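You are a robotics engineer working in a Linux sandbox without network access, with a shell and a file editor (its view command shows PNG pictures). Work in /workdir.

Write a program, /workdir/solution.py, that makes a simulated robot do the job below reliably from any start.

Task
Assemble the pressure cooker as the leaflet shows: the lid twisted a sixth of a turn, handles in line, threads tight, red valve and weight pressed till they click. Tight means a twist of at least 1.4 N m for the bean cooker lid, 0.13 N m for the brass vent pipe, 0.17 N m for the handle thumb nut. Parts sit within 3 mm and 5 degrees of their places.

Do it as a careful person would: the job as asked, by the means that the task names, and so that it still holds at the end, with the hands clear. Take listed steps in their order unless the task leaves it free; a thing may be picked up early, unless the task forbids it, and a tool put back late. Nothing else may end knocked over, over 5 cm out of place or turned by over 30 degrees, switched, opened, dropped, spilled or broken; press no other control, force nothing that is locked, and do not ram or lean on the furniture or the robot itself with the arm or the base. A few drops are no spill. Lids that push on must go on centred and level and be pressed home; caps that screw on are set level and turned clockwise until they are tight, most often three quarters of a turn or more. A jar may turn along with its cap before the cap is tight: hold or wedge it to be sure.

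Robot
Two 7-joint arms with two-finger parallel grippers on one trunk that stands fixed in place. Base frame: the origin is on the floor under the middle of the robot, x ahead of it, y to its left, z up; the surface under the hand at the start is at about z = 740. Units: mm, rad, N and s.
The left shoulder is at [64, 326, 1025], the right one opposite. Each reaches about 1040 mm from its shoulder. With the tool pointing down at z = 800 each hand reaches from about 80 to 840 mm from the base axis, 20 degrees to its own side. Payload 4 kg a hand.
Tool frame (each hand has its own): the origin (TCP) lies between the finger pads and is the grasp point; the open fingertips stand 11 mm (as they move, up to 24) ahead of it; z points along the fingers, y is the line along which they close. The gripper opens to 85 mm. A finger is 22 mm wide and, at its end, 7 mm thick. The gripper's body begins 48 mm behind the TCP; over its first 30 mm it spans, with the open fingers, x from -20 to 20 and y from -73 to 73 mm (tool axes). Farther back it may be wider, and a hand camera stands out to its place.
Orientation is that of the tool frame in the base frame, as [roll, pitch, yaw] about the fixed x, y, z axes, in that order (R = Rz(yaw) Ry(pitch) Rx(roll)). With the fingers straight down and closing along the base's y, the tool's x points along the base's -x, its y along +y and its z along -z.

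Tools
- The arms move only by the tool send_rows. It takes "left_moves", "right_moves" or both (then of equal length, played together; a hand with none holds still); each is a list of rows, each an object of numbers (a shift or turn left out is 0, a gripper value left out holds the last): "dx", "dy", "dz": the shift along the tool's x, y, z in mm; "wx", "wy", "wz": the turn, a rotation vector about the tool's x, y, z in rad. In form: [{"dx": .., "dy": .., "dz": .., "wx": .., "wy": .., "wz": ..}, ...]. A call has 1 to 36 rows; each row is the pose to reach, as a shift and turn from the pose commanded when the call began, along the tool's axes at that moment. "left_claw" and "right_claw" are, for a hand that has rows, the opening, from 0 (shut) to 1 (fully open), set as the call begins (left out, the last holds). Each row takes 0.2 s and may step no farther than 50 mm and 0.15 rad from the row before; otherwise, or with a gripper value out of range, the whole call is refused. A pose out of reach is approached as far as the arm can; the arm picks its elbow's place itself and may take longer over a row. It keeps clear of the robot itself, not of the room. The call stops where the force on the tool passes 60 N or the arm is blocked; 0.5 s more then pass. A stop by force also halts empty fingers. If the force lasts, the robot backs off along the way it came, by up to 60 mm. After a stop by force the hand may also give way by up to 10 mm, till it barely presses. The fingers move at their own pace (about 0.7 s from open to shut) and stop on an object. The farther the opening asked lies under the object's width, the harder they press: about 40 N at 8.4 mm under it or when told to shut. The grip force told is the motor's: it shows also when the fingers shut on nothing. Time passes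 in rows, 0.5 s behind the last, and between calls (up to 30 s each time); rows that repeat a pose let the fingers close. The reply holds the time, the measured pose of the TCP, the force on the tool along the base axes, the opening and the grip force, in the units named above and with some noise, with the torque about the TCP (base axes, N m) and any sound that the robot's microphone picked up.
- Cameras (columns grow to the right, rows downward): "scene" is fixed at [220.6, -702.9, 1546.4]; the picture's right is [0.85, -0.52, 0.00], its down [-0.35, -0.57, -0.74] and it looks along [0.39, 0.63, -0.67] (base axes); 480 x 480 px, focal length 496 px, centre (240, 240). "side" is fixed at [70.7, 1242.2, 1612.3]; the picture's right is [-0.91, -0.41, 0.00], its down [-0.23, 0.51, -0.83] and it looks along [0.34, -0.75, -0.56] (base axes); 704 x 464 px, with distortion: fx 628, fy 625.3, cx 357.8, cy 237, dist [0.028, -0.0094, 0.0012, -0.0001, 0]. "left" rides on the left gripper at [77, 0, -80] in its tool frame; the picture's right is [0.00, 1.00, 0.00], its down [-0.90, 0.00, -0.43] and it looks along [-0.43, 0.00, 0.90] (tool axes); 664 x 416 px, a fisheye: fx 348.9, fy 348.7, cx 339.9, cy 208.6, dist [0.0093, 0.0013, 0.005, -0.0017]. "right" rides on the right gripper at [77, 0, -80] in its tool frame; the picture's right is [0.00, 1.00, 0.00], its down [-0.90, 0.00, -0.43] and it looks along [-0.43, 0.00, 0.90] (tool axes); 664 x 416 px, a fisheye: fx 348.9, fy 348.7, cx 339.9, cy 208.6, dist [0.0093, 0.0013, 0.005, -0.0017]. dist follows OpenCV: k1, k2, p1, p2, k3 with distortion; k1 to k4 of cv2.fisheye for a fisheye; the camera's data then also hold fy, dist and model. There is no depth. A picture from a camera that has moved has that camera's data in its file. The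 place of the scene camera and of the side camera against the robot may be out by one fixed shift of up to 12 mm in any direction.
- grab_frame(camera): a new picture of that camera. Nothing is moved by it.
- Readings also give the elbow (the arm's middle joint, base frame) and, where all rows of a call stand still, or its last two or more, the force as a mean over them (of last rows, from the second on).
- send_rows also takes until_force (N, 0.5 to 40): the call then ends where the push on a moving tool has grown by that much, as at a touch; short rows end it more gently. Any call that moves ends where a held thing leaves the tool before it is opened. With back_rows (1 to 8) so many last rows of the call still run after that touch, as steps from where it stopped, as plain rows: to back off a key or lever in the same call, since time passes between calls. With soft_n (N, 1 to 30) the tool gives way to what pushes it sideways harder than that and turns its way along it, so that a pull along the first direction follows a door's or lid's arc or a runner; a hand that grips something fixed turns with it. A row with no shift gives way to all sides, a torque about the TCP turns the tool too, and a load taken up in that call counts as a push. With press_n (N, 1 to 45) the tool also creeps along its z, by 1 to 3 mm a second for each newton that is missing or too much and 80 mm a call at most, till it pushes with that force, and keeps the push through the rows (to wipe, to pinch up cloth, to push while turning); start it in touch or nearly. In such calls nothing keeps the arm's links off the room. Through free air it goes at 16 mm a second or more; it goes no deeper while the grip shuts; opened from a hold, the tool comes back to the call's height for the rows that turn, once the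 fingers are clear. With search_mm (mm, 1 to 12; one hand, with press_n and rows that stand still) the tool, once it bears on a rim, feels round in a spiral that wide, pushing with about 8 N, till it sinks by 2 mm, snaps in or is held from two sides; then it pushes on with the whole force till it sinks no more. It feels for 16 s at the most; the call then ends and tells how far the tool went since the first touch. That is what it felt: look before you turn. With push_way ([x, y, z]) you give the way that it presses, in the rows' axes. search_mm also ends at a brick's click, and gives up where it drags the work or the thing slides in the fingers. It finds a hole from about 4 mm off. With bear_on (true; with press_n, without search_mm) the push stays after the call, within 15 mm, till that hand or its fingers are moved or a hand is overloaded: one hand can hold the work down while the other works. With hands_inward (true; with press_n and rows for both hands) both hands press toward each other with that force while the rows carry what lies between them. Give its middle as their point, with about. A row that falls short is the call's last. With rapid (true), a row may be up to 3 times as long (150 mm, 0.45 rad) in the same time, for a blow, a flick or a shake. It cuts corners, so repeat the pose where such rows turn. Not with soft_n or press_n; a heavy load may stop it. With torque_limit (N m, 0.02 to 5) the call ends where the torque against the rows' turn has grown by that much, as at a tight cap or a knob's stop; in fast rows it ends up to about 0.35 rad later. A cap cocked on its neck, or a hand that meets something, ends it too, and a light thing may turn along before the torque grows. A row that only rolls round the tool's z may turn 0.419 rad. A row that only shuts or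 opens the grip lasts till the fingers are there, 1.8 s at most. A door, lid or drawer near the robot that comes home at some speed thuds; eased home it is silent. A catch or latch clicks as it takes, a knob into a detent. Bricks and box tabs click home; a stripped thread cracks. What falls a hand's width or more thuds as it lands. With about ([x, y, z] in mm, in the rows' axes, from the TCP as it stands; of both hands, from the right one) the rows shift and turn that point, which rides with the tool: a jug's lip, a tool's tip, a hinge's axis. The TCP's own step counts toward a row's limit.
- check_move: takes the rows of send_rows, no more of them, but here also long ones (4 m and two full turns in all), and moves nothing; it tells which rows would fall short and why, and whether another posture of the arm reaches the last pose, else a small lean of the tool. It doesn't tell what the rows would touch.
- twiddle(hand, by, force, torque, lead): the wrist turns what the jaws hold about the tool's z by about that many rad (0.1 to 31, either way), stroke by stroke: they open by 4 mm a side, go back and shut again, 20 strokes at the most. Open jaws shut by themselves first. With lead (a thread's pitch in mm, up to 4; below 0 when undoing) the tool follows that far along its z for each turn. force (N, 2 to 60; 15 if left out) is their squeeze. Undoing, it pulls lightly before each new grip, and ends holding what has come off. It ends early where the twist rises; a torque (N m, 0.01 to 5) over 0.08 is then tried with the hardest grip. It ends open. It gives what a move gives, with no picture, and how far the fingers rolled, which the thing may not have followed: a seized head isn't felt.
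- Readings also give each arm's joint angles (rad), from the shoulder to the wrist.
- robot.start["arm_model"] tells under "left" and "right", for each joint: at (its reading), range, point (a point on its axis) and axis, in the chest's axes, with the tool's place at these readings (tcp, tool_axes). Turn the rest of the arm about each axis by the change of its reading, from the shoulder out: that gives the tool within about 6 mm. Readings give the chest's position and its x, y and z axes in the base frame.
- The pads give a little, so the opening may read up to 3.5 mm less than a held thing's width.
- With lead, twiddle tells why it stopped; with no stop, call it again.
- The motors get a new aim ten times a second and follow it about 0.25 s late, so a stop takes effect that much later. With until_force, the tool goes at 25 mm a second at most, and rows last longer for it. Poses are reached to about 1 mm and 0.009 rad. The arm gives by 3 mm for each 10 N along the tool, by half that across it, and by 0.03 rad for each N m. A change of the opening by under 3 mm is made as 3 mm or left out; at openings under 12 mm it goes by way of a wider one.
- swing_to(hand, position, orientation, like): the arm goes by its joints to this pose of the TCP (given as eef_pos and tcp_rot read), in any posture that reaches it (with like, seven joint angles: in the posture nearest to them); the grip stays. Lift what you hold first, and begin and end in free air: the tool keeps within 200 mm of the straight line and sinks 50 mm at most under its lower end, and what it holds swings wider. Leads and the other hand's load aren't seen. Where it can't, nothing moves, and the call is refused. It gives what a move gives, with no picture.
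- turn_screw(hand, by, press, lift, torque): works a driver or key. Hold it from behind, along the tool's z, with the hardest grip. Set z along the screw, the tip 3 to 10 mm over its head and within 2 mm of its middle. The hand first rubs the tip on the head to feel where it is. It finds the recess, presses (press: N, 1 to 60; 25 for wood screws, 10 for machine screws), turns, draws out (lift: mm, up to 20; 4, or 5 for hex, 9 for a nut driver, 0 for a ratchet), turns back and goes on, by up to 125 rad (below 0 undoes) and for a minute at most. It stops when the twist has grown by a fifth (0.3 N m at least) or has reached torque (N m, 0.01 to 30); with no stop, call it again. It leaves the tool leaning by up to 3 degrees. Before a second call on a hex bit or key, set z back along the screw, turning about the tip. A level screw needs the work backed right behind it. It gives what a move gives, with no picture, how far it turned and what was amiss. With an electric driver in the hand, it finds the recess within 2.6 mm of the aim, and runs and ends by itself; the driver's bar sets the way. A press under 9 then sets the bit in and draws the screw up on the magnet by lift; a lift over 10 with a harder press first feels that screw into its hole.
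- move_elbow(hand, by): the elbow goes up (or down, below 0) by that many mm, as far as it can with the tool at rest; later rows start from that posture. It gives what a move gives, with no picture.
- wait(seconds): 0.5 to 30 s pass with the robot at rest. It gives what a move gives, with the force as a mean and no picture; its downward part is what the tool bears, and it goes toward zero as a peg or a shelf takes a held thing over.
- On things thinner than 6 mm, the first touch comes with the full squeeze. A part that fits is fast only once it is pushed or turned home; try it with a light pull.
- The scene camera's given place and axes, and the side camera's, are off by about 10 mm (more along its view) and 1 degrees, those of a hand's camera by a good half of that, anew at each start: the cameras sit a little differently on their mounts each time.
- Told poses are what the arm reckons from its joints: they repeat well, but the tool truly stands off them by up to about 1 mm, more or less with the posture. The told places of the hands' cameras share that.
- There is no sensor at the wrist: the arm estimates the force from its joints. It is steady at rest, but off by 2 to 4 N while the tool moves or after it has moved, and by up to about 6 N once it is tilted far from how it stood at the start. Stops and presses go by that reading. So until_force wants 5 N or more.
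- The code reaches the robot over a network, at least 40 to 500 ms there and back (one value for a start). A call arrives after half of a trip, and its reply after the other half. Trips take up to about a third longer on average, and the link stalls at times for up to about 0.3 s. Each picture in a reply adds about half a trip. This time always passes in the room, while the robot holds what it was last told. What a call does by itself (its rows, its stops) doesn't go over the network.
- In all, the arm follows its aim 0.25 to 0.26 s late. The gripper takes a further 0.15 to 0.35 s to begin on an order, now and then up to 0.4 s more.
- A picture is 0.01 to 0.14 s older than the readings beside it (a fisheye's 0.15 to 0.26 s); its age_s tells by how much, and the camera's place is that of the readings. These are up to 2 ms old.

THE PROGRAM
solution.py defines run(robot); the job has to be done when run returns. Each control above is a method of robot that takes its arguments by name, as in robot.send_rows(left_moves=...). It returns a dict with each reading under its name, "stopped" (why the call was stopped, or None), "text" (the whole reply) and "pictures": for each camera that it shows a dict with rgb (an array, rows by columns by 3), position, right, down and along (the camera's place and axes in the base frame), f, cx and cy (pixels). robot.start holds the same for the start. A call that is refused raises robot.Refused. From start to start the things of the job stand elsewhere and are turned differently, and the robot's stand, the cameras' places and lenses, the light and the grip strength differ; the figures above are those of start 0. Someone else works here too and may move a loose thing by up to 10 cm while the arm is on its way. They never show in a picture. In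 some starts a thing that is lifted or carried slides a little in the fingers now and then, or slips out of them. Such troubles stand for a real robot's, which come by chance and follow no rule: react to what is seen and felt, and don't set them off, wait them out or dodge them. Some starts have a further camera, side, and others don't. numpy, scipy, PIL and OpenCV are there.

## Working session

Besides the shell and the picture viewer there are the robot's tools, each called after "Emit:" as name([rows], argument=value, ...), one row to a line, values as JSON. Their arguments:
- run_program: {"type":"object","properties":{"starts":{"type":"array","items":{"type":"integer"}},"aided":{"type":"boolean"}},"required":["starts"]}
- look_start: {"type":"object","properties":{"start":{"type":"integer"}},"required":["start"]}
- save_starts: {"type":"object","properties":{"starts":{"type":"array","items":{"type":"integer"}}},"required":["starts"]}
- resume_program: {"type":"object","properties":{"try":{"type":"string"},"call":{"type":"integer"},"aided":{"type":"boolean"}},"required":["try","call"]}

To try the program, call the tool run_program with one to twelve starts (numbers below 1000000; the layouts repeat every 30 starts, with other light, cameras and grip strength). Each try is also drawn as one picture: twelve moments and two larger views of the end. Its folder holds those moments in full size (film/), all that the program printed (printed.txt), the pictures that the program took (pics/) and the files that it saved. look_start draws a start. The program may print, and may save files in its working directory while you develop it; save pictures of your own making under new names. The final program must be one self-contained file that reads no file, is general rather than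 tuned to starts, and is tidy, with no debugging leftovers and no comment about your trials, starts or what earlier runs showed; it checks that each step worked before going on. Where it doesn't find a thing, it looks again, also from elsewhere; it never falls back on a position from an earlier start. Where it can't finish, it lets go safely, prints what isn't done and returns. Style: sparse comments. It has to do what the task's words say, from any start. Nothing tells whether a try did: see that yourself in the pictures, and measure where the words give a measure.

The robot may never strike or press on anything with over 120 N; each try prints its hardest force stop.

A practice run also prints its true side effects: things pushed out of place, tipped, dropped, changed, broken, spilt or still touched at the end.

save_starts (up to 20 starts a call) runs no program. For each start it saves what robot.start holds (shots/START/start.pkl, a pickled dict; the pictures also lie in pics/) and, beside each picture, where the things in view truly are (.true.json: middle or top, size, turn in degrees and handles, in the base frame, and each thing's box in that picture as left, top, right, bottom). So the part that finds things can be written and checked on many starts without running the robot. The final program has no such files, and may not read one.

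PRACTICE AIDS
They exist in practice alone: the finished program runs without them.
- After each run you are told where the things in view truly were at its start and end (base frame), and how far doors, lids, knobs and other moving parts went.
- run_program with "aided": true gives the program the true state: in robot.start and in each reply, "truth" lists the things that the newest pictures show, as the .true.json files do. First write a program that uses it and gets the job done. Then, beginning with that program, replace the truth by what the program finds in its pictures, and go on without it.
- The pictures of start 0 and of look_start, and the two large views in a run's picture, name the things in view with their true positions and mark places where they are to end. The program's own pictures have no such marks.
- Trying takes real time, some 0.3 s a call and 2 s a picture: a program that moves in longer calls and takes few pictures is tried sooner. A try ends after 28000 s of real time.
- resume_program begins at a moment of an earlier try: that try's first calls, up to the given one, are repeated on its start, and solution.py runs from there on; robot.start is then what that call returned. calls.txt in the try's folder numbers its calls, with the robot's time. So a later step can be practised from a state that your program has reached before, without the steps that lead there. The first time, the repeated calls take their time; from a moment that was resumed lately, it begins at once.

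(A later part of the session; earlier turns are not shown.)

```bash
cd /workdir && cat dev/p6_scene.py dev/p7_look.py
```

```text
# ---------------------------------------------------------------- where the things are

NEARBY = grid((1, 0.5), (1, 0.5), (0, 1))
ASIDE = np.array([shift for shift in grid((10, 1), (10, 1), (0, 1)) if 7 < norm(shift) < 10])


def ranked(found, least=-math.inf):
    """Those of some poses and their scores that score more than the least, the best first."""
    return sorted((t for t in found if t[1] > least), key=lambda t: -t[1])


class Scene:
    def __init__(self):
        self.shapes, self.poses, self.joined = dict(SHAPES), {}, set()
        self.leaflet = level([2000, 0, TABLE])

    @property
    def host(self):
        """What stands for the pot: the lid, once the two are one."""
        return "lid" if "pot" in self.joined else "pot"

    def is_bulky(self, name):
        """Whether a thing is a large part that may come to lie aslant."""
        return name in ("ring", "lid", "handle") and name != self.host

    def cloud(self, name):
        return self.poses[name](self.shapes[name].cloud)

    def points(self, but=None):
        return np.concatenate([self.leaflet(LEAFLET)] + [self.cloud(name) for name in self.poses if name != but])

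    def attach(self, name, host):
        self.shapes[host] = self.shapes[host].plus(self.shapes[name], self.poses[host].inv @ self.poses.pop(name))
        self.joined.add(name)

    def covers(self, name, point):
        """The other things that are near enough to hide a part of this one."""
        reach = KINDS[name].radius + KINDS[name].half + 40
        return [(self.shapes[other], pose) for other, pose in self.poses.items()
                if other != name and np.linalg.norm((self.cloud(other) - point)[:, :2], axis=1).min() < reach]

    def burdens(self, name):
        """The small parts that lie on a large one."""
        outline = cKDTree(self.cloud(name)[:, :2])
        return [other for other in SMALL if other in self.poses and name not in SMALL
                and np.mean(outline.query(self.cloud(other)[:, :2])[0] < 3) > 0.2]

    def ground(self, name, point):
        """The height of what lies under a thing whose middle is at a point."""
        below, reach = self.points(name), 14 if name in SMALL else 100
        below = below[np.linalg.norm((below - point)[:, :2], axis=1) < reach, 2]
        return below[below < point[2]].max(initial=TABLE)

    def rate(self, name, pose, views, slack=FLAT, spans=(8, 4, 2, 2)):
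        """Fits a thing to the views. Gives its pose and a score from its edges and its paint."""
        shape, share = self.shapes[name], 0.4 if KINDS[name].paint == "steel" else 0.7
        pose, score = fit(shape, pose, views, slack, spans, self.covers(name, pose.p))
        score *= 1 - share + share * painted(shape, pose, views)
        return pose, score * (self.credit(name, pose, views) if name in SMALL else 1)

    def credit(self, name, pose, views):
        """Less than 1 where a small part would float, lie inside another thing, or fit as well a little aside."""
        cloud, near = pose(SHAPES[name].cloud[::3]), self.points(name)
        gap = abs(cloud[:, 2].min() - TABLE)
        if cloud[:, 2].min() > TABLE + 2.5:
            gap = min(gap, nearest(cloud, near[np.abs(near - pose.p).max(1) < 60]) - 0.5)
        inside = max((shape.contains(place.inv(cloud)).mean() for shape, place in self.covers(name, pose.p)), default=0)
        here, aside = (scan(SHAPES[name], pose, views, shifts, bias=0)[0] for shifts in (NEARBY, ASIDE))
        return math.prod(np.interp(x, span, (1, least)) for x, span, least in (
            (gap, (2.5, 4.5), 0.6), (inside, (0.25, 0.5), 0.2), (aside / max(here, 1), (0.6, 0.9), 0.5)))

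    def match(self, name, point, yaw, views):
        """The best pose for a thing seen at a point, and its score."""
        shape, kind = self.shapes[name], KINDS[name]
        views = best_views(views, point) or ([] if kind.tilts else views)
        if not views:
            return Pose(point), 0.0
        if not kind.tilts:
            return self.align(name, level(point, yaw) @ Pose(-np.array(kind.middle)), views)
        rests = np.unique(np.maximum(self.ground(name, point + UP * 25) - np.arange(0, 30, 4), TABLE))
        sight = np.mean([(view.eye - point) / (view.eye - point)[2] for view in views], 0)
        shifts = np.c_[grid((7.5, 1.5), (7.5, 1.5)), np.zeros(121)]
        shifts = (shifts + (rests - rests[0])[:, None, None] * sight).reshape(-1, 3)
        tries = []
        for R in attitudes(kind):
            pose = Pose(point - R @ kind.middle, R)
            response, pose = scan(shape, pose + sight * (rests[0] - pose(shape.cloud)[:, 2].min()), views, shifts, 40)
            tries.append((response, pose))
        tries.sort(key=lambda t: -t[0])
        plain = [t for t in tries if abs(t[1].axis[2]) > 0.999]
        tries = tries[:6] + [t for t in plain if t[1].axis[2] > 0][:1] + [t for t in plain if t[1].axis[2] < 0][:1]
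        return max((self.settle(name, pose, views) for _, pose in tries), key=lambda t: t[1])

    def align(self, name, pose, views, slack=FLAT):
        """Finds which way round a large thing lies, and fits it."""
        shape, shifts = self.shapes[name], grid((4, 2), (4, 2), (0, 1))
        ends = [pose, pose.turned(pose.axis * math.pi, middle(name, pose))] if KINDS[name].half else [pose]
        pose, score = ranked(self.rate(name, scan(shape, end, views, shifts, 120)[1], views, slack) for end in ends)[0]
        if name not in ("pot", "lid"):
            return pose, score
        poses = [pose.turned(pose.axis * yaw * DEG) for yaw in range(0, 360, 2)]
        return self.rate(name, best_scan(shape, poses, views, shifts / 3, 200), views, slack)

    def lay_handle(self, guess, views):
        """The handle's best poses near a guess, flat on the table and standing on its narrow side."""
        shifts = grid((12, 1.5), (12, 1.5), (0, 1))
        for roll, height in (0, 8.8), (90 * DEG, 14.9):
            centre, lay = at(middle("handle", guess), TABLE + height), Pose(R=turn([roll, 0, 0])) @ Pose([-76.5, 0, -8.8])
            poses = [level(centre, guess.yaw + yaw * DEG) @ lay for yaw in range(-6, 7, 2)]
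            yield self.align("handle", best_scan(SHAPES["handle"], poses, views, shifts, 120), views)

    def settle(self, name, pose, views):
        """Fits a part that may be tilted, and takes it as level if that fits about as well."""
        pose, score = self.rate(name, pose, views, FREE, (4, 3, 2))
        if abs(pose.axis[2]) > 0.94:
            plumb = pose.turned(turn_of(turn_onto(pose.axis, UP * np.sign(pose.axis[2]))), middle(name, pose))
            plumb, plain = self.rate(name, plumb, views, (8, 8, 2, 1e-4, 1e-4, 0.3), (3, 2))
            if plain * 1.08 > score or name not in SMALL and pose(SHAPES[name].cloud)[:, 2].min() < TABLE - 4:
                return plumb, plain * 1.08
        return pose, score * (0.8 if name == "washer" and abs(pose.axis[2]) < 0.6 else 1)

    def holds_still(self, name, pose, views):
        """Whether the last view shows a thing at its pose as the others do, or is too much hidden to tell."""
        shape, covers = self.shapes[name], self.covers(name, pose.p)
        before, now = (fit(shape, pose, some, (1, 1, 0.1, 1e-4, 1e-4, 1e-3), (3, 2), covers)[1] for some in (views, views[-1:]))
        return now > 0.45 * before or seen_edges(shape, pose, views[-1], covers)[2].sum() < 12

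    def find(self, name, views, area, tries=5, height=None):
        """Searches an area for a thing. Gives the poses that it may have, with their scores, the best first."""
        kind, found = KINDS[name], []
        height = height or TABLE + (13 if kind.tilts else kind.middle[2])
        for _, point, yaw in sorted(sightings(kind, views, height, *area), key=lambda s: -s[0]):
            if len(found) < tries and not self.taken(name, point):
                found.append(self.match(name, point, yaw, views))
                if found[-1][1] > 1.7 * kind.least:
                    break
        return ranked(found)

    def find_fallen(self, name, views, point):
        """Searches near a point for a large part that may have come to rest on other things."""
        if not self.is_bulky(name):
            return []
        kind, (rim, along), tries = KINDS[name], outline_of(name), []
        for centres, turns in resting(rim * [1, 1, 0] - UP * kind.middle[2], self.points(name), point, kind.half):
            points, directions = centres[:, None] + rim @ turns.transpose(0, 2, 1), along @ turns.transpose(0, 2, 1)
            evidence = sum(view.roughly_shows(points, directions) for view in views)
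            for _ in range(8):
                k = evidence.argmax()
                tries.append((Pose(centres[k], turns[k]) @ Pose(-np.array(kind.middle)), evidence[k]))
                evidence[np.abs(points - points[k]).max((1, 2)) < 25] = -1
        leans, shifts, fits = np.c_[grid((0.07, 0.035), (0.07, 0.035)), np.zeros(25)], grid(*[(8, 2)] * 3), []
        for pose, _ in ranked(tries)[:10]:
            poses = [pose.turned(pose.R @ lean, middle(name, pose)) for lean in leans]
            fits.append(fit(SHAPES[name], best_scan(SHAPES[name], poses, best_views(views, pose.p) or views, shifts), views, FREE))
        return [self.align(name, pose, views, FREE) for pose, _ in ranked(fits)[:4]]

    def taken(self, name, point):
        """Whether what shows at a point is some other thing."""
        for other, pose in self.poses.items():
            x, y, z = pose.inv(point) - KINDS[other].middle
            off = math.hypot(max(abs(x) - KINDS[other].half, 0), y, z * (other in SMALL))
            if name in SMALL and other not in (name, "ring", "board") and off < KINDS[other].radius and z < 15:
                return True
            if {name, other} == {"ring", "lid"} and off < 40:
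                return True
        x, y, _ = self.leaflet.inv(point)
        return x > 15 and abs(y) < 200


# ---------------------------------------------------------------- keeping clear

def hand_boxes(gap):
    """The hand as boxes that reach back without end: x from, x to, |y| from, |y| to, and z of the front."""
    tip, half = tip_reach(gap), gap / 2
    return np.array([(-11, 11, half, half + 7, tip), (-9, 9, half, half + 14, tip - 6),
                     (-20, 20, half, half + 29, tip - 38), (-20, 20, 0, 74, -47), (-57, 38, 0, 39, -85),
                     (38, 100, 0, 16, -83), (0, 80, 0, 53, -143), (-60, 60, 0, 60, -265)], float)


def clearance(tool, gap, points):
    """How near the hand comes to the points."""
    q, boxes = tool.inv(points), hand_boxes(gap)
    x, y, z = q[:, :1], np.abs(q[:, 1:2]), q[:, 2:]
    out = np.maximum.reduce([boxes[:, 0] - x, x - boxes[:, 1], boxes[:, 2] - y, y - boxes[:, 3], z - boxes[:, 4]])
    return float(out.min(initial=1e3))


def lowest(tool, gap):
    """The height of the hand's lowest point."""
    boxes, (a, b, c) = hand_boxes(gap), tool.R[2]
    heights = np.minimum(a * boxes[:, 0], a * boxes[:, 1]) - abs(b) * boxes[:, 3] + c * boxes[:, 4]
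    heights[0] += 5.35 * (abs(a) + abs(c) - math.hypot(a, c))
    return tool.p[2] + heights.min()


class Obstacles:
    def __init__(self, points):
        self.points, self.tree = points, cKDTree(points)

    def room(self, tool, gap, load=None, floor=TABLE, droop=0.33):
        """How near a hand and its load, which may droop between the pads, come to the obstacles or the floor."""
        near = self.points[np.abs(self.points - tool([0, 0, -120]))[:, :2].max(1) < 210]
        room = min(clearance(tool, gap, near), lowest(tool, gap) - floor)
        if load:
            cloud = SHAPES[load.name].cloud
            cloud = load.pose(cloud[::len(cloud) // 300])
            cloud = np.r_[tool(cloud), tool(cloud) - UP * droop * np.abs(cloud[:, :1])]
            room = min(room, cloud[:, 2].min() - floor, self.tree.query(cloud, distance_upper_bound=60)[0].min())
        return room


def leaning(arm, point, yaw, lean, distance):
    """A tool pose that points at a point from a distance, leaning away from the shoulder."""
    tool = hand(point + UP * distance, yaw)
    return tool.turned(np.cross(way(arm.bearing(point)), UP) * lean, point)


def raised(arm, pose, height=0):
    """The pose at no less than a height, straightened and drawn in as far as the arm needs."""
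    pose, out = Pose(at(pose.p, max(height, pose.p[2])), pose.R), way(arm.bearing(pose.p))
    while pose.axis @ out < -0.03 and not arm.reaches(pose):
        pose = pose.turned(np.cross(out, UP) * 0.04)
    while norm(pose([0, 0, -309.5]) - arm.shoulder) > 722:
        pose -= way(arm.bearing(pose.p)) * 5
    return pose


# ---------------------------------------------------------------- moving about and looking

SWEEP = {"left": ((640, 520), (480, 330), (640, 150)), "right": ((480, -60), (640, -240), (480, -400), (620, -560))}


def plausible(name, found, share):
    """What was found over the table's height, clear of the trunk and with a share of the least score, the best first."""
    return [t for t in ranked(found, share * KINDS[name].least) if (middle(name, t[0])[::2] > (330, TABLE - 8)).all()]


class Lookout:
    def __init__(self, robot):
        self.link = Link(robot)
        self.left, self.right = self.arms = Arm(self.link, "left"), Arm(self.link, "right")
        self.scene, self.table, self.views, self.dropped = Scene(), None, [], set()

    def nearer_arm(self, point):
        return min(self.arms, key=lambda arm: arm.span(point))

    def travel(self, arm, goal, opening=None, alone=True):
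        """Moves over the things to a pose in free air."""
        if alone:
            self.park(self.right if arm is self.left else self.left)
        obstacles, gap = Obstacles(self.scene.points()), max(arm.gap, opening or 0)
        for height in np.arange(min(arm.aim.p[2], goal.p[2], 1080), 1085, 20):
            stops = raised(arm, arm.aim, height), raised(arm, goal, height)
            if all(obstacles.room(pose, gap, arm.load, TABLE + 20) > 20 for pose in [stops[0], *arm.route(*stops, 25)]):
                break
        arm.go(*stops, goal, opening=opening, step=30 if arm.load else 45)

    def park(self, arm):
        if norm(arm.aim.p - arm.home.p) > 5:
            self.travel(arm, arm.home, alone=False)
            arm.swing(arm.home)

    def sweep(self, twist=0.0):
        """Looks over the whole table; with a twist, from other places."""
        views = {}
        for arm in self.arms:
            for x, y in SWEEP[arm.name]:
                pose = hand([x - 100 * abs(twist), y - 150 * twist, 1060], twist, 25 * DEG)
                self.travel(arm, pose, None if arm.load else 85)
                views[arm.look()] = arm
        return views

    def search(self, name, views):
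        """The poses at which a thing may be seen on the table or, if it is small, on the lid."""
        scene, kind = self.scene, KINDS[name]
        area, on_pot = table_area(views) + [[-12], [12]], TABLE + LID_Z + kind.middle[2]
        found = [] if name == "lid" and "pot" in scene.joined else scene.find(name, views, area)
        if name == "lid" and "ring" in scene.joined:
            found += scene.find(name, views, area, height=on_pot)
        if name == "washer" and "board" in scene.poses:
            pose, score = scene.match(name, scene.poses["board"](PEG), 0, views)
            found.append((pose, 2 * score))
        if name in SMALL and "pot" in scene.joined and "lid" in scene.poses:
            lid = scene.poses["lid"]
            studs = lid([[x, 0, 45] for x in (0, SOCKET_X, STUD_X, PIN_X)])
            found += [t for t in scene.find(name, views, around(lid.p, 100), 4, lid.p[2] + 38)
                      if nearest([middle(name, t[0])], studs) > 16]
        if name in self.dropped and scene.host in scene.poses:
            found += scene.find_fallen(name, views, scene.poses[scene.host]([50, 0, 0]))
        return plausible(name, found, 0.4)

    def survey(self):
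        """Finds all things, and on the way how the cameras sit."""
        for arm in self.arms:
            arm.swing(arm.home)
        for arm in self.arms:
            if not (arm.calibrate() or arm.calibrate()):
                raise Trouble(f"the {arm.name} camera does not show the fingers")
        views = self.sweep()
        self.table, self.scene.leaflet = table_area(views), leaflet_foot(views)
        for name, kind in KINDS.items():
            for view, arm in views.items():
                view.camera = view.tool @ arm.mount
            found = self.search(name, list(views))
            sure = found and found[0][1] > max(1.2 * kind.least, 1.6 * max([t[1] for t in found[1:]], default=0))
            if sure:
                self.scene.poses[name] = found[0][0]
            if not sure or name in ("lid", "ring"):
                self.locate(name, {"lid": self.left, "ring": self.right}.get(name), leads=[t[0] for t in found])

    def inspect(self, arm, point, distance):
        """Views a point from three sides."""
        obstacles, views = Obstacles(self.scene.points()), []
        yaws = np.array([-90, 0, 90]) * DEG * (1 if arm.split(arm.aim)[1] < 0 else -1)
        for yaw in yaws + arm.bearing(point):
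            for extra, lean in itertools.product((0, 25, 55, 90, 130, 180), (0, 8, 16, 24, 32, 40)):
                pose = leaning(arm, point, yaw, lean * DEG, distance + extra)
                if arm.reaches(pose) and obstacles.room(pose, arm.gap if arm.load else 85, arm.load) > 21:
                    self.travel(arm, pose, None if arm.load else 85)
                    views.append(arm.look())
                    break
        return views

    def examine(self, name, guess, arm, spot, least):
        """Looks closely where a thing should be. Gives its pose or None, and other places where it may be."""
        scene = self.scene
        scene.poses[name], cloud = guess, guess(scene.shapes[name].cloud)
        point, centre = middle(name, guess), (cloud.min(0) + cloud.max(0)) / 2
        arm = arm or self.nearer_arm(point)
        if spot is not None:
            views = self.inspect(arm, guess(spot), 45)
        else:
            views = self.inspect(arm, at(centre, point[2]), 70 if name in SMALL else 150)
        del scene.poses[name]
        if len(views) < 2:
            return None, []
        if name in SMALL:
            found = [scene.settle(name, guess, views), *scene.find(name, views, around(point, 18), 2, point[2])]
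        else:
            slack = FREE if guess.tilt > 2 * DEG else FLAT
            found = [scene.rate(name, guess, views, slack), scene.align(name, guess, views, slack)]
            found += scene.lay_handle(guess, views) if name == "handle" else []
            if scene.is_bulky(name) and arm.trimmed:
                found = [scene.settle(name, pose, views) for pose, _ in found]
        pose, score = max(found, key=lambda t: t[1])
        trim = name in ("lid", "ring") and not arm.trimmed  # the first large round thing shows how the camera leans
        if trim:
            pose, score = scene.rate(name, fit(SHAPES[name], pose, views, FLAT, (8, 6, 4, 2, 2), lean=0.005)[0], views)
        if score > least and scene.holds_still(name, pose, views):
            if trim:
                arm.mount, arm.trimmed = views[0].tool.inv @ views[0].camera, True
            self.views = views
            return pose, []
        found = scene.find(name, views[-2:], around(point, 130), 4, None if name in SMALL else point[2])
        return None, [pose for pose, _ in plausible(name, found + scene.find_fallen(name, views, point), 0.6)]

    def locate(self, name, arm=None, spot=None, leads=None):
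        """Finds a thing exactly: where it was, else near there, else anywhere on the table."""
        leads = leads or [pose for other, pose in self.scene.poses.items() if other == name]
        for share, twist in (0.8, 0.45), (0.7, -0.45), (0.6, None):
            tried, least = [], KINDS[name].least * (share if name in SMALL else 1)
            while leads and len(tried) < 6:
                tried.append(leads.pop(0))
                pose, more = self.examine(name, tried[-1], arm, spot, least)
                if pose:
                    self.scene.poses[name] = pose
                    return pose
                leads = [p for p in more if sum(norm(p.p - t.p) < 12 for t in tried) < 2][:2] + leads
            if twist:
                leads = [pose for pose, _ in self.search(name, list(self.sweep(twist)))]
                arm = arm if arm and arm.load else None
        raise Trouble(f"the {name} was not found")
```

```bash
cd /workdir && cat dev/p8_handle.py
```

```text
# ---------------------------------------------------------------- gripping

# How a thing is gripped: its width there, the heights between which the pads bear on it, the height of the
# fingertips when it is taken from straight above, and how far from its axis that is, along and across the jaws.
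Hold = collections.namedtuple("Hold", "width low high tips along across")
HOLDS = {
    "pot": Hold(15, 113, 123, 89, 0, 94), "ring": Hold(10, 0, 9.5, 2.5, 0, 93), "lid": Hold(7.2, 41.5, 53, 43.2, 0, 0),
    "handle": Hold(29.8, 0, 17.6, 2.5, 30, 0), "weight": Hold(31.6, 13.8, 27.5, 9, 0, 0),
    "valve": Hold(17.5, 7.4, 17.7, 9.5, 0, 0), "pipe": Hold(19, 0, 14, 2.5, 0, 0),
    "washer": Hold(22.4, 0, 2.7, 2, 0, 0), "nut": Hold(24.4, 0, 11.8, 2.5, 0, 0),
}
PLUMB = ("pot", "nut", "valve", "washer", "pipe")
Load = collections.namedtuple("Load", "name pose width")
Plan = collections.namedtuple("Plan", "arm grip width opening final")


def righted(name, pose):
    """The same pose with its axis upward, if the thing looks alike from both ends."""
    if name in ("nut", "washer") and pose.axis[2] < 0:
        return pose.turned(pose.R[:, 0] * math.pi, middle(name, pose))
    return pose


def pad_frames(name):
    """The places of the jaws' middle on a thing, with y along the line of closing."""
    hold = HOLDS[name]
    for yaw in np.arange(0, 360, 180 if name == "handle" else 15) * DEG:
        for across in {hold.across, -hold.across}:
            yield level([hold.along, 0, 0], yaw) @ hand([0, across, 0], 0)


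def plain_grips(name):
    """Grips from above on a standing thing, in its frame. What would tip under a push or twist gets a plumb hand."""
    hold = HOLDS[name]
    tips, centre = hold.tips, UP * (hold.low + hold.high) / 2
    for frame, pitch in itertools.product(pad_frames(name), (0,) if name in PLUMB else (0, 20 * DEG)):
        tool = (frame + UP * (tips + tip_reach(hold.width))).turned(frame.R[:, 1] * pitch, frame.p + centre)
        yield tool + UP * (tips - lowest(tool, hold.width))


def leaning_grips(name, pose):
    """Grips across a thing's axis or on its ends: the tool's pose, the width, and how deep it lies between the pads."""
    hold, length = HOLDS[name], SHAPES[name].cloud[:, 2].max()
    if name in SMALL and 4 * DEG < pose.tilt < 176 * DEG:
        pose = Pose(pose.p, turn(UP * heading(pose.axis)) @ turn([0, pose.tilt, 0]))
    band = np.linspace(hold.low, hold.high, 7)[:, None] * UP
    ways = [(pose.R @ frame.R[:, 1], pose(frame.p + band + [x, 0, 0]), hold.width, flaw) for frame in pad_frames(name)
            for x, flaw in (((46, 0), (0, 1), (95, 2)) if name == "handle" else ((0, 0),))]
    ways += [(pose.axis * side, pose([UP * length / 2] * 7), length, 4) for side in (1, -1) if name in SMALL]
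    ways += [(pose.axis * side, pose([[76.5, 0, length / 2]] * 7) + UP * 12.5, length, 0) for side in (1, -1) if name == "handle"]
    for y, line, width, flaw in ways:
        down, tip = unit(y * y[2] - UP), tip_reach(width)
        for pitch in np.arange(-40, 60, 5) * DEG if abs(y[2]) < 0.3 else ():
            R = np.c_[np.cross(y, down), y, down] @ turn([0, pitch, 0])
            for x, depth in itertools.product((-5, 0, 5), (0, 1, 2, 4, 6, 9)):
                tool = Pose(line[3] - R @ [x, 0, tip - depth], R)
                q = (line - tool.p) @ R
                deep = np.clip(np.minimum(11 - np.abs(q[:, 0]), tip - q[:, 2]), 0, 6).mean()
                if deep > 0.12 * (hold.high - hold.low) and lowest(tool, width + 14) > TABLE + 1.2:
                    yield tool, width, deep - flaw


def landings(load, slack=0.0):
    """The pitches of the hand at which a load can be set down, and whether it then stands."""
    name, held, width = load
    lean = math.atan2(held.axis[0], -held.axis[2])
    tilts = {"nut": (0, 180), "washer": (0, 180)}.get(name, (0, 90, -90) if name in SMALL else (0,))
    ways = [(wrap(lean - tilt * DEG), abs(tilt) != 90) for tilt in tilts]
    for pitch, stands in ways if abs(held.axis[1]) < 0.7 else [(0, False)]:
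        tool = hand(UP, 0, pitch)
        bottom = (tool @ held)(SHAPES[name].cloud[::3])[:, 2].min()
        if abs(pitch / DEG - 8) < 49 + 2 * slack and (name == "washer" or lowest(tool, width + 14) + slack > bottom + 0.3):
            yield pitch, stands


def way_in(grip):
    """The way from which a grip is approached: as nearly from above as the jaws allow."""
    y = grip.R[:, 1]
    return unit(UP - y * y[2])


class Handler(Lookout):
    def __init__(self, robot):
        super().__init__(robot)
        self.reserved, self.stuck, self.tried = np.zeros((0, 3)), set(), []

    def best_grip(self, name, choices, final=False):
        """The best of the choices (worth, arm, tool pose, width) that is in reach and has room, or None."""
        others, own, plans = Obstacles(self.scene.points(name)), Obstacles(self.scene.cloud(name)), []
        for worth, arm, grip, width in sorted(choices, key=lambda c: -c[0]):
            if plans and worth + 14 < max(plan[0] for plan in plans) or len(plans) > 60:
                break
            if not arm.reaches(grip, grip + UP * 25):
                continue
            path = [grip + way_in(grip) * rise for rise in (0, 20, 45, 80, 120)]
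            worth -= 10 * sum(norm(grip.p - old.p) < 15 and np.trace(grip.R.T @ old.R) > 2.8 for old in self.tried)
            for slack, opening in (2, width + 16), (0, width + 8):
                room = min(others.room(grip, gap, floor=0) for gap in (width, opening))
                if room > 1.2 and all(own.room(tool, opening) > 0.8 for tool in path[:3] if name in ("ring", "lid")):
                    above = min(others.room(tool, opening) for tool in path[1:])
                    if above > 2:
                        plans.append((worth + slack + 1.5 * min(room, above, 8), Plan(arm, grip, width, opening, final)))
        return max(plans, key=lambda plan: plan[0])[1] if plans else None

    def ways_to(self, name, seats):
        """The arms and grips from above with which a thing can be brought to one of its seats."""
        return [(arm, grip) for arm in self.arms for grip in plain_grips(name) if self.best_seat(arm, grip.inv, seats)]

    def plan_take(self, name, ways):
        pose = self.scene.poses[name] = righted(name, self.scene.poses[name])
        grips = [(arm, level(pose.p, pose.yaw) @ grip) for arm, grip in ways
                 if pose.tilt < (4 if name in SMALL else 1) * DEG]
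        return self.best_grip(name, [(-arm.strain(grip), arm, grip, HOLDS[name].width) for arm, grip in grips], True)

    @staticmethod
    def best_seat(arm, held, seats):
        """Of the poses that a load may be given, the one that the arm reaches with most ease, or None."""
        for seat in sorted(seats, key=lambda seat: arm.strain(seat @ held.inv)):
            if arm.reaches(seat @ held.inv, seat @ held.inv + UP * 45):
                return seat
        return None

    def plan_shift(self, name, ways=()):
        """A grip with which a thing can be set down elsewhere, standing if that can be."""
        pose = self.scene.poses[name] = righted(name, self.scene.poses[name])
        pose += UP * max(0, TABLE - self.scene.cloud(name)[:, 2].min())
        arms, takers = [arm for arm in self.arms if arm.span(pose.p) < 950], dict(ways)
        grips, choices = list(leaning_grips(name, pose)), []
        if name == "washer" and pose.tilt < 4 * DEG:
            grips += [(level(pose.p) @ grip, HOLDS[name].width, 6) for grip in plain_grips(name)]
        for grip, width, deep in grips:
            ends = [100 * stands - 8 * abs(pitch) for pitch, stands in landings(Load(name, grip.inv @ pose, width))]
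            if ends:
                worth = max(ends) + 6 * deep - 30 * abs(grip.R[2, 1])
                choices += [(worth + 12 * (arm in takers) - arm.strain(grip), arm, grip, width) for arm in arms]
        return self.best_grip(name, choices)

    def reach_for(self, name, planner):
        """Plans a grip, has that arm look at the thing, plans anew and shuts the jaws on it. Gives the plan."""
        scene, looked = self.scene, None
        if name not in scene.poses:
            self.locate(name)
        for _ in range(6):
            plan = planner()
            if plan is None and looked:
                self.stuck.add(name)
                raise Trouble(f"no grip on the {name} was found")
            if plan is None or plan.arm is not looked:
                looked = plan.arm if plan else self.nearer_arm(scene.poses[name].p)
                self.locate(name, looked)
                continue
            arm, grip, width, opening, _ = plan
            known, back = scene.poses[name], way_in(grip)
            self.tried.append(grip)
            self.travel(arm, raised(arm, grip + back * 45), opening)
            views = [*self.views, arm.look()]
            if not scene.holds_still(name, known, views):
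                looked = None
                continue
            pose = scene.rate(name, known, views, (1, 1, 0.5, 1e-4, 1e-4, 1e-3), (3, 2))[0]
            grip += pose.p - known.p
            arm.go(grip + back * 25, step=15)
            if arm.move(grip, step=4, until_force=9)["stopped"] and norm(arm.pose.p - grip.p) > 2.5:
                raise Trouble(f"the fingers met something on their way to the {name}")
            if name == "washer" and pose.tilt < 4 * DEG:  # so thin that the fingers go past it or down to what it lies on
                arm.move(grip - UP * 7, step=1.5, until_force=5, settle=0)
            if abs(arm.jaws(0) - width) > 3.6:
                raise Trouble(f"the jaws missed the {name}")
            held, centre = arm.pose.inv @ pose, (grip.inv @ pose).p[1]
            arm.load = Load(name, held + np.array([0, centre - held.p[1], 0]), width)
            del scene.poses[name]
            return plan
        raise Trouble(f"the {name} did not stay in its place")

    def pick(self, name, planner):
        for other in self.scene.burdens(name) if name in self.scene.poses else ():
            if self.plan_shift(other):
                self.shift(other)
        plan = self.reach_for(name, planner)
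        arm = plan.arm
        arm.go(arm.aim + way_in(arm.aim) * 20, raised(arm, arm.aim + way_in(arm.aim) * 45), step=10)
        if not self.holds(arm):
            raise Trouble(f"the {name} slipped out")
        if name == "handle" and plan.width == HOLDS[name].width:
            self.check_load(arm)
        return plan

    @staticmethod
    def holds(arm):
        return arm.load is not None and arm.gap > arm.load.width - 4.5

    def check_load(self, arm):
        """Sees how far the load has slid or tipped between the pads."""
        name, held, width = arm.load
        view, shape, tool = arm.look(), SHAPES[name], arm.pose
        view.held, frame = [], level(UP, tool.yaw).R
        slack = {"ring": (2, 0.3, 3, 0.03, 0.03, 1e-4), "lid": (0.5, 0.1, 3, 0.01, 0.02, 0.05),
                 "handle": (0.5, 0.05, 3, 1e-4, 0.02, 0.003)}.get(name, (0.03, 0.03, 3, 1e-4, 0.002, 1e-4))
        tips = np.arange(-24, 25, 3) * DEG if name == "handle" else [0]
        poses = [(tool @ held).turned(tool.R[:, 1] * tip, tool.p) for tip in tips]
        pose = best_scan(shape, poses, [view], np.arange(-11, 8, 0.5)[:, None] * UP)
        pose, score = fit(shape, pose, [view], slack, (4, 3, 2), frame=frame)
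        if name == "handle":
            poses = [pose @ Pose([x, 0, 0]) for x in range(-100, 101, 4)]
            pose = best_scan(shape.crosswise, poses, [view], grid((2, 0.5)) * pose.R[:, 0], 100)
            pose, score = fit(shape, pose, [view], slack, (4, 3, 2), frame=frame)
        if not self.holds(arm) or score < 0.2:
            raise Trouble(f"the {name} is not held as it was taken")
        arm.load = Load(name, tool.inv @ pose, width)
        return arm.load.pose

    def places(self, arm, pitch, takers):
        """Tool poses of a pitch that set the load down in a free place near one of the takers, the best first."""
        name, held, width = arm.load
        cloud, taken = SHAPES[name].cloud, cKDTree(np.r_[self.scene.points(), self.reserved][:, :2])
        spots, ranked = grid((300, 15), (750, 15)) + [600, 0], []
        spans = np.array([np.linalg.norm(spots - a.shoulder[:2], axis=1) for a in (arm, *takers)])
        strain = np.abs(spans[0] - 500) / 8 + np.maximum(spans[1:].min(0) - 600, 0)
        strain += np.linalg.norm(spots - arm.aim.p[:2], axis=1) / 15
        roll = 42 * DEG * (name == "handle" and abs(held.axis[1]) > 0.7)  # set down on its edge, it then sinks flat
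        for yaw in np.arange(0, 360, 30) * DEG:
            tool = hand([0, 0, 0], yaw, pitch) @ Pose(R=turn([roll, 0, 0]))
            bottom = min((tool @ held)(cloud)[:, 2].min(), lowest(tool, width + 14))
            tool -= at(middle(name, tool @ held), bottom - TABLE)
            outline = (tool @ held)(cloud[::len(cloud) // (12 if name in SMALL else 150)])[:, :2] + spots[:, None]
            inside = np.minimum(outline - self.table[0], self.table[1] - outline).min((1, 2))
            good = np.flatnonzero((inside > 12) & (spans[0] < 720) & (spans[1:].min(0) < 720))
            free = np.minimum(taken.query(outline[good], distance_upper_bound=90)[0].min(1), 2 * inside[good])
            bearings = np.arctan2(*(spots[good] - arm.shoulder[:2]).T[::-1])
            slant = 10 * np.abs(wrap(yaw - bearings))
            if abs((tool @ held).axis[2]) < 0.7:
                slant += 60 * np.abs(np.abs(wrap(heading((tool @ held).axis) - bearings)) - 100 * DEG)
            costs = strain[good] + slant - 2 * np.minimum(free, 80 if name in SMALL else 35)
            costs -= 0.3 * np.minimum(inside[good], 160 * (name in SMALL))
            ranked += [(cost, tool + at(spots[k], 0)) for cost, k, f in zip(costs, good, free) if f > 8]
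        return [tool for _, tool in sorted(ranked, key=lambda t: t[0])[:2000]]

    def can_go_on(self, name, pose, ways, obstacles):
        """Whether a thing that is put so can be taken by one of the ways or, if it lies, be stood up."""
        pose, opening, room = righted(name, pose), HOLDS[name].width + 16, 10
        grips = [(arm, level(at(pose.p, TABLE), pose.yaw) @ grip) for arm, grip in ways[::1 + len(ways) // 12]]
        if pose.axis[2] < 0.7:
            tips = [hand(middle(name, pose), heading(pose.axis * side), pitch * DEG) for side, pitch in ((1, -35), (-1, 55))]
            grips, room = [(arm, tip - tip.axis * 22) for arm in self.arms for tip in tips], 25
        return any(arm.reaches(grip, grip + UP * 25 + way(arm.bearing(grip.p)) * 6)
                   and all(obstacles.room(grip + UP * rise, opening, floor=0) > room for rise in (0, 50, 100))
                   for arm, grip in grips)

    def plan_put(self, arm, ways):
        """Where to set the load down: standing if that can be, and then so that the job can go on with it."""
        name, held, width = arm.load
        obstacles = Obstacles(np.r_[self.scene.points(), self.reserved])
        options = [(not stands, any_place, abs(pitch), pitch) for pitch, stands in landings(arm.load, 1.5)
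                   for any_place in (False, True) if any_place or ways or not stands]
        for lies, any_place, _, pitch in sorted(options) + [(True, True, 0, 0)]:
            for tool in self.places(arm, pitch, [arm] if lies or any_place else list(dict(ways))):
                if (arm.reaches(tool, tool + UP * 50)
                        and all(obstacles.room(tool + UP * rise, width + 14, arm.load, 0, 0) > 7 for rise in (0, 40, 80))
                        and (any_place or self.can_go_on(name, tool @ held, ways, obstacles))):
                    if ways and any_place and not lies and abs(pitch) < 0.3:
                        self.stuck.add(name)
                    return tool
        raise Trouble(f"there is no free place for the {name}")

    def put(self, arm, ways=()):
        tool, (name, held, width) = self.plan_put(arm, ways), arm.load
        self.travel(arm, tool + UP * 35)
        arm.go(tool + UP * 14, step=10)
        if not arm.move(tool - UP * 14, step=2, until_force=5, settle=0)["stopped"]:
            self.reserved = np.r_[self.reserved, (tool @ held)(SHAPES[name].cloud)]
            raise Trouble(f"the table was not felt under the {name}")
        self.release(arm, width + 14, tool @ held)

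    def release(self, arm, opening, pose):
        self.scene.poses[arm.load.name], arm.load = pose, None
        arm.jaws(opening)
        arm.go(arm.aim + way_in(arm.aim) * 20, raised(arm, arm.aim + way_in(arm.aim) * 50), step=12)

    def shift(self, name, ways=()):
        self.put(self.pick(name, lambda: self.plan_shift(name, ways)).arm, ways)

    def fetch(self, name, seats):
        """Takes a thing from straight above, after standing it up within reach if need be. Gives the arm."""
        ways = self.ways_to(name, seats)
        for _ in range(6):
            if not ways or name in self.stuck:
                break
            plan = self.pick(name, lambda: self.plan_take(name, ways) or self.plan_shift(name, ways))
            if plan.final:
                return plan.arm
            self.put(plan.arm, ways)
        self.stuck.add(name)
        raise Trouble(f"the {name} could not be brought within reach")

    def recover(self):
        """Frees the hands after a step has gone wrong."""
        for arm in self.arms:
            arm.rest()
            if arm.load and self.holds(arm) and arm.load.name != "pot":
                arm.move(raised(arm, arm.pose + UP * 40), step=10, until_force=25)
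                self.put(arm)
            elif norm(arm.aim.p - arm.home.p) > 5:
                if arm.load:
                    name, lost, arm.load = arm.load.name, arm.pose @ arm.load.pose, None
                    self.scene.poses[name] = level(at(lost.p, self.scene.ground(name, middle(name, lost))), lost.yaw)
                    self.dropped.add(name)
                arm.jaws(min(85, max(arm.gap + 14, 30)))
                arm.move(arm.pose + UP * 20, raised(arm, arm.pose + UP * 60), step=10)
        for arm in self.arms:
            self.park(arm)
```

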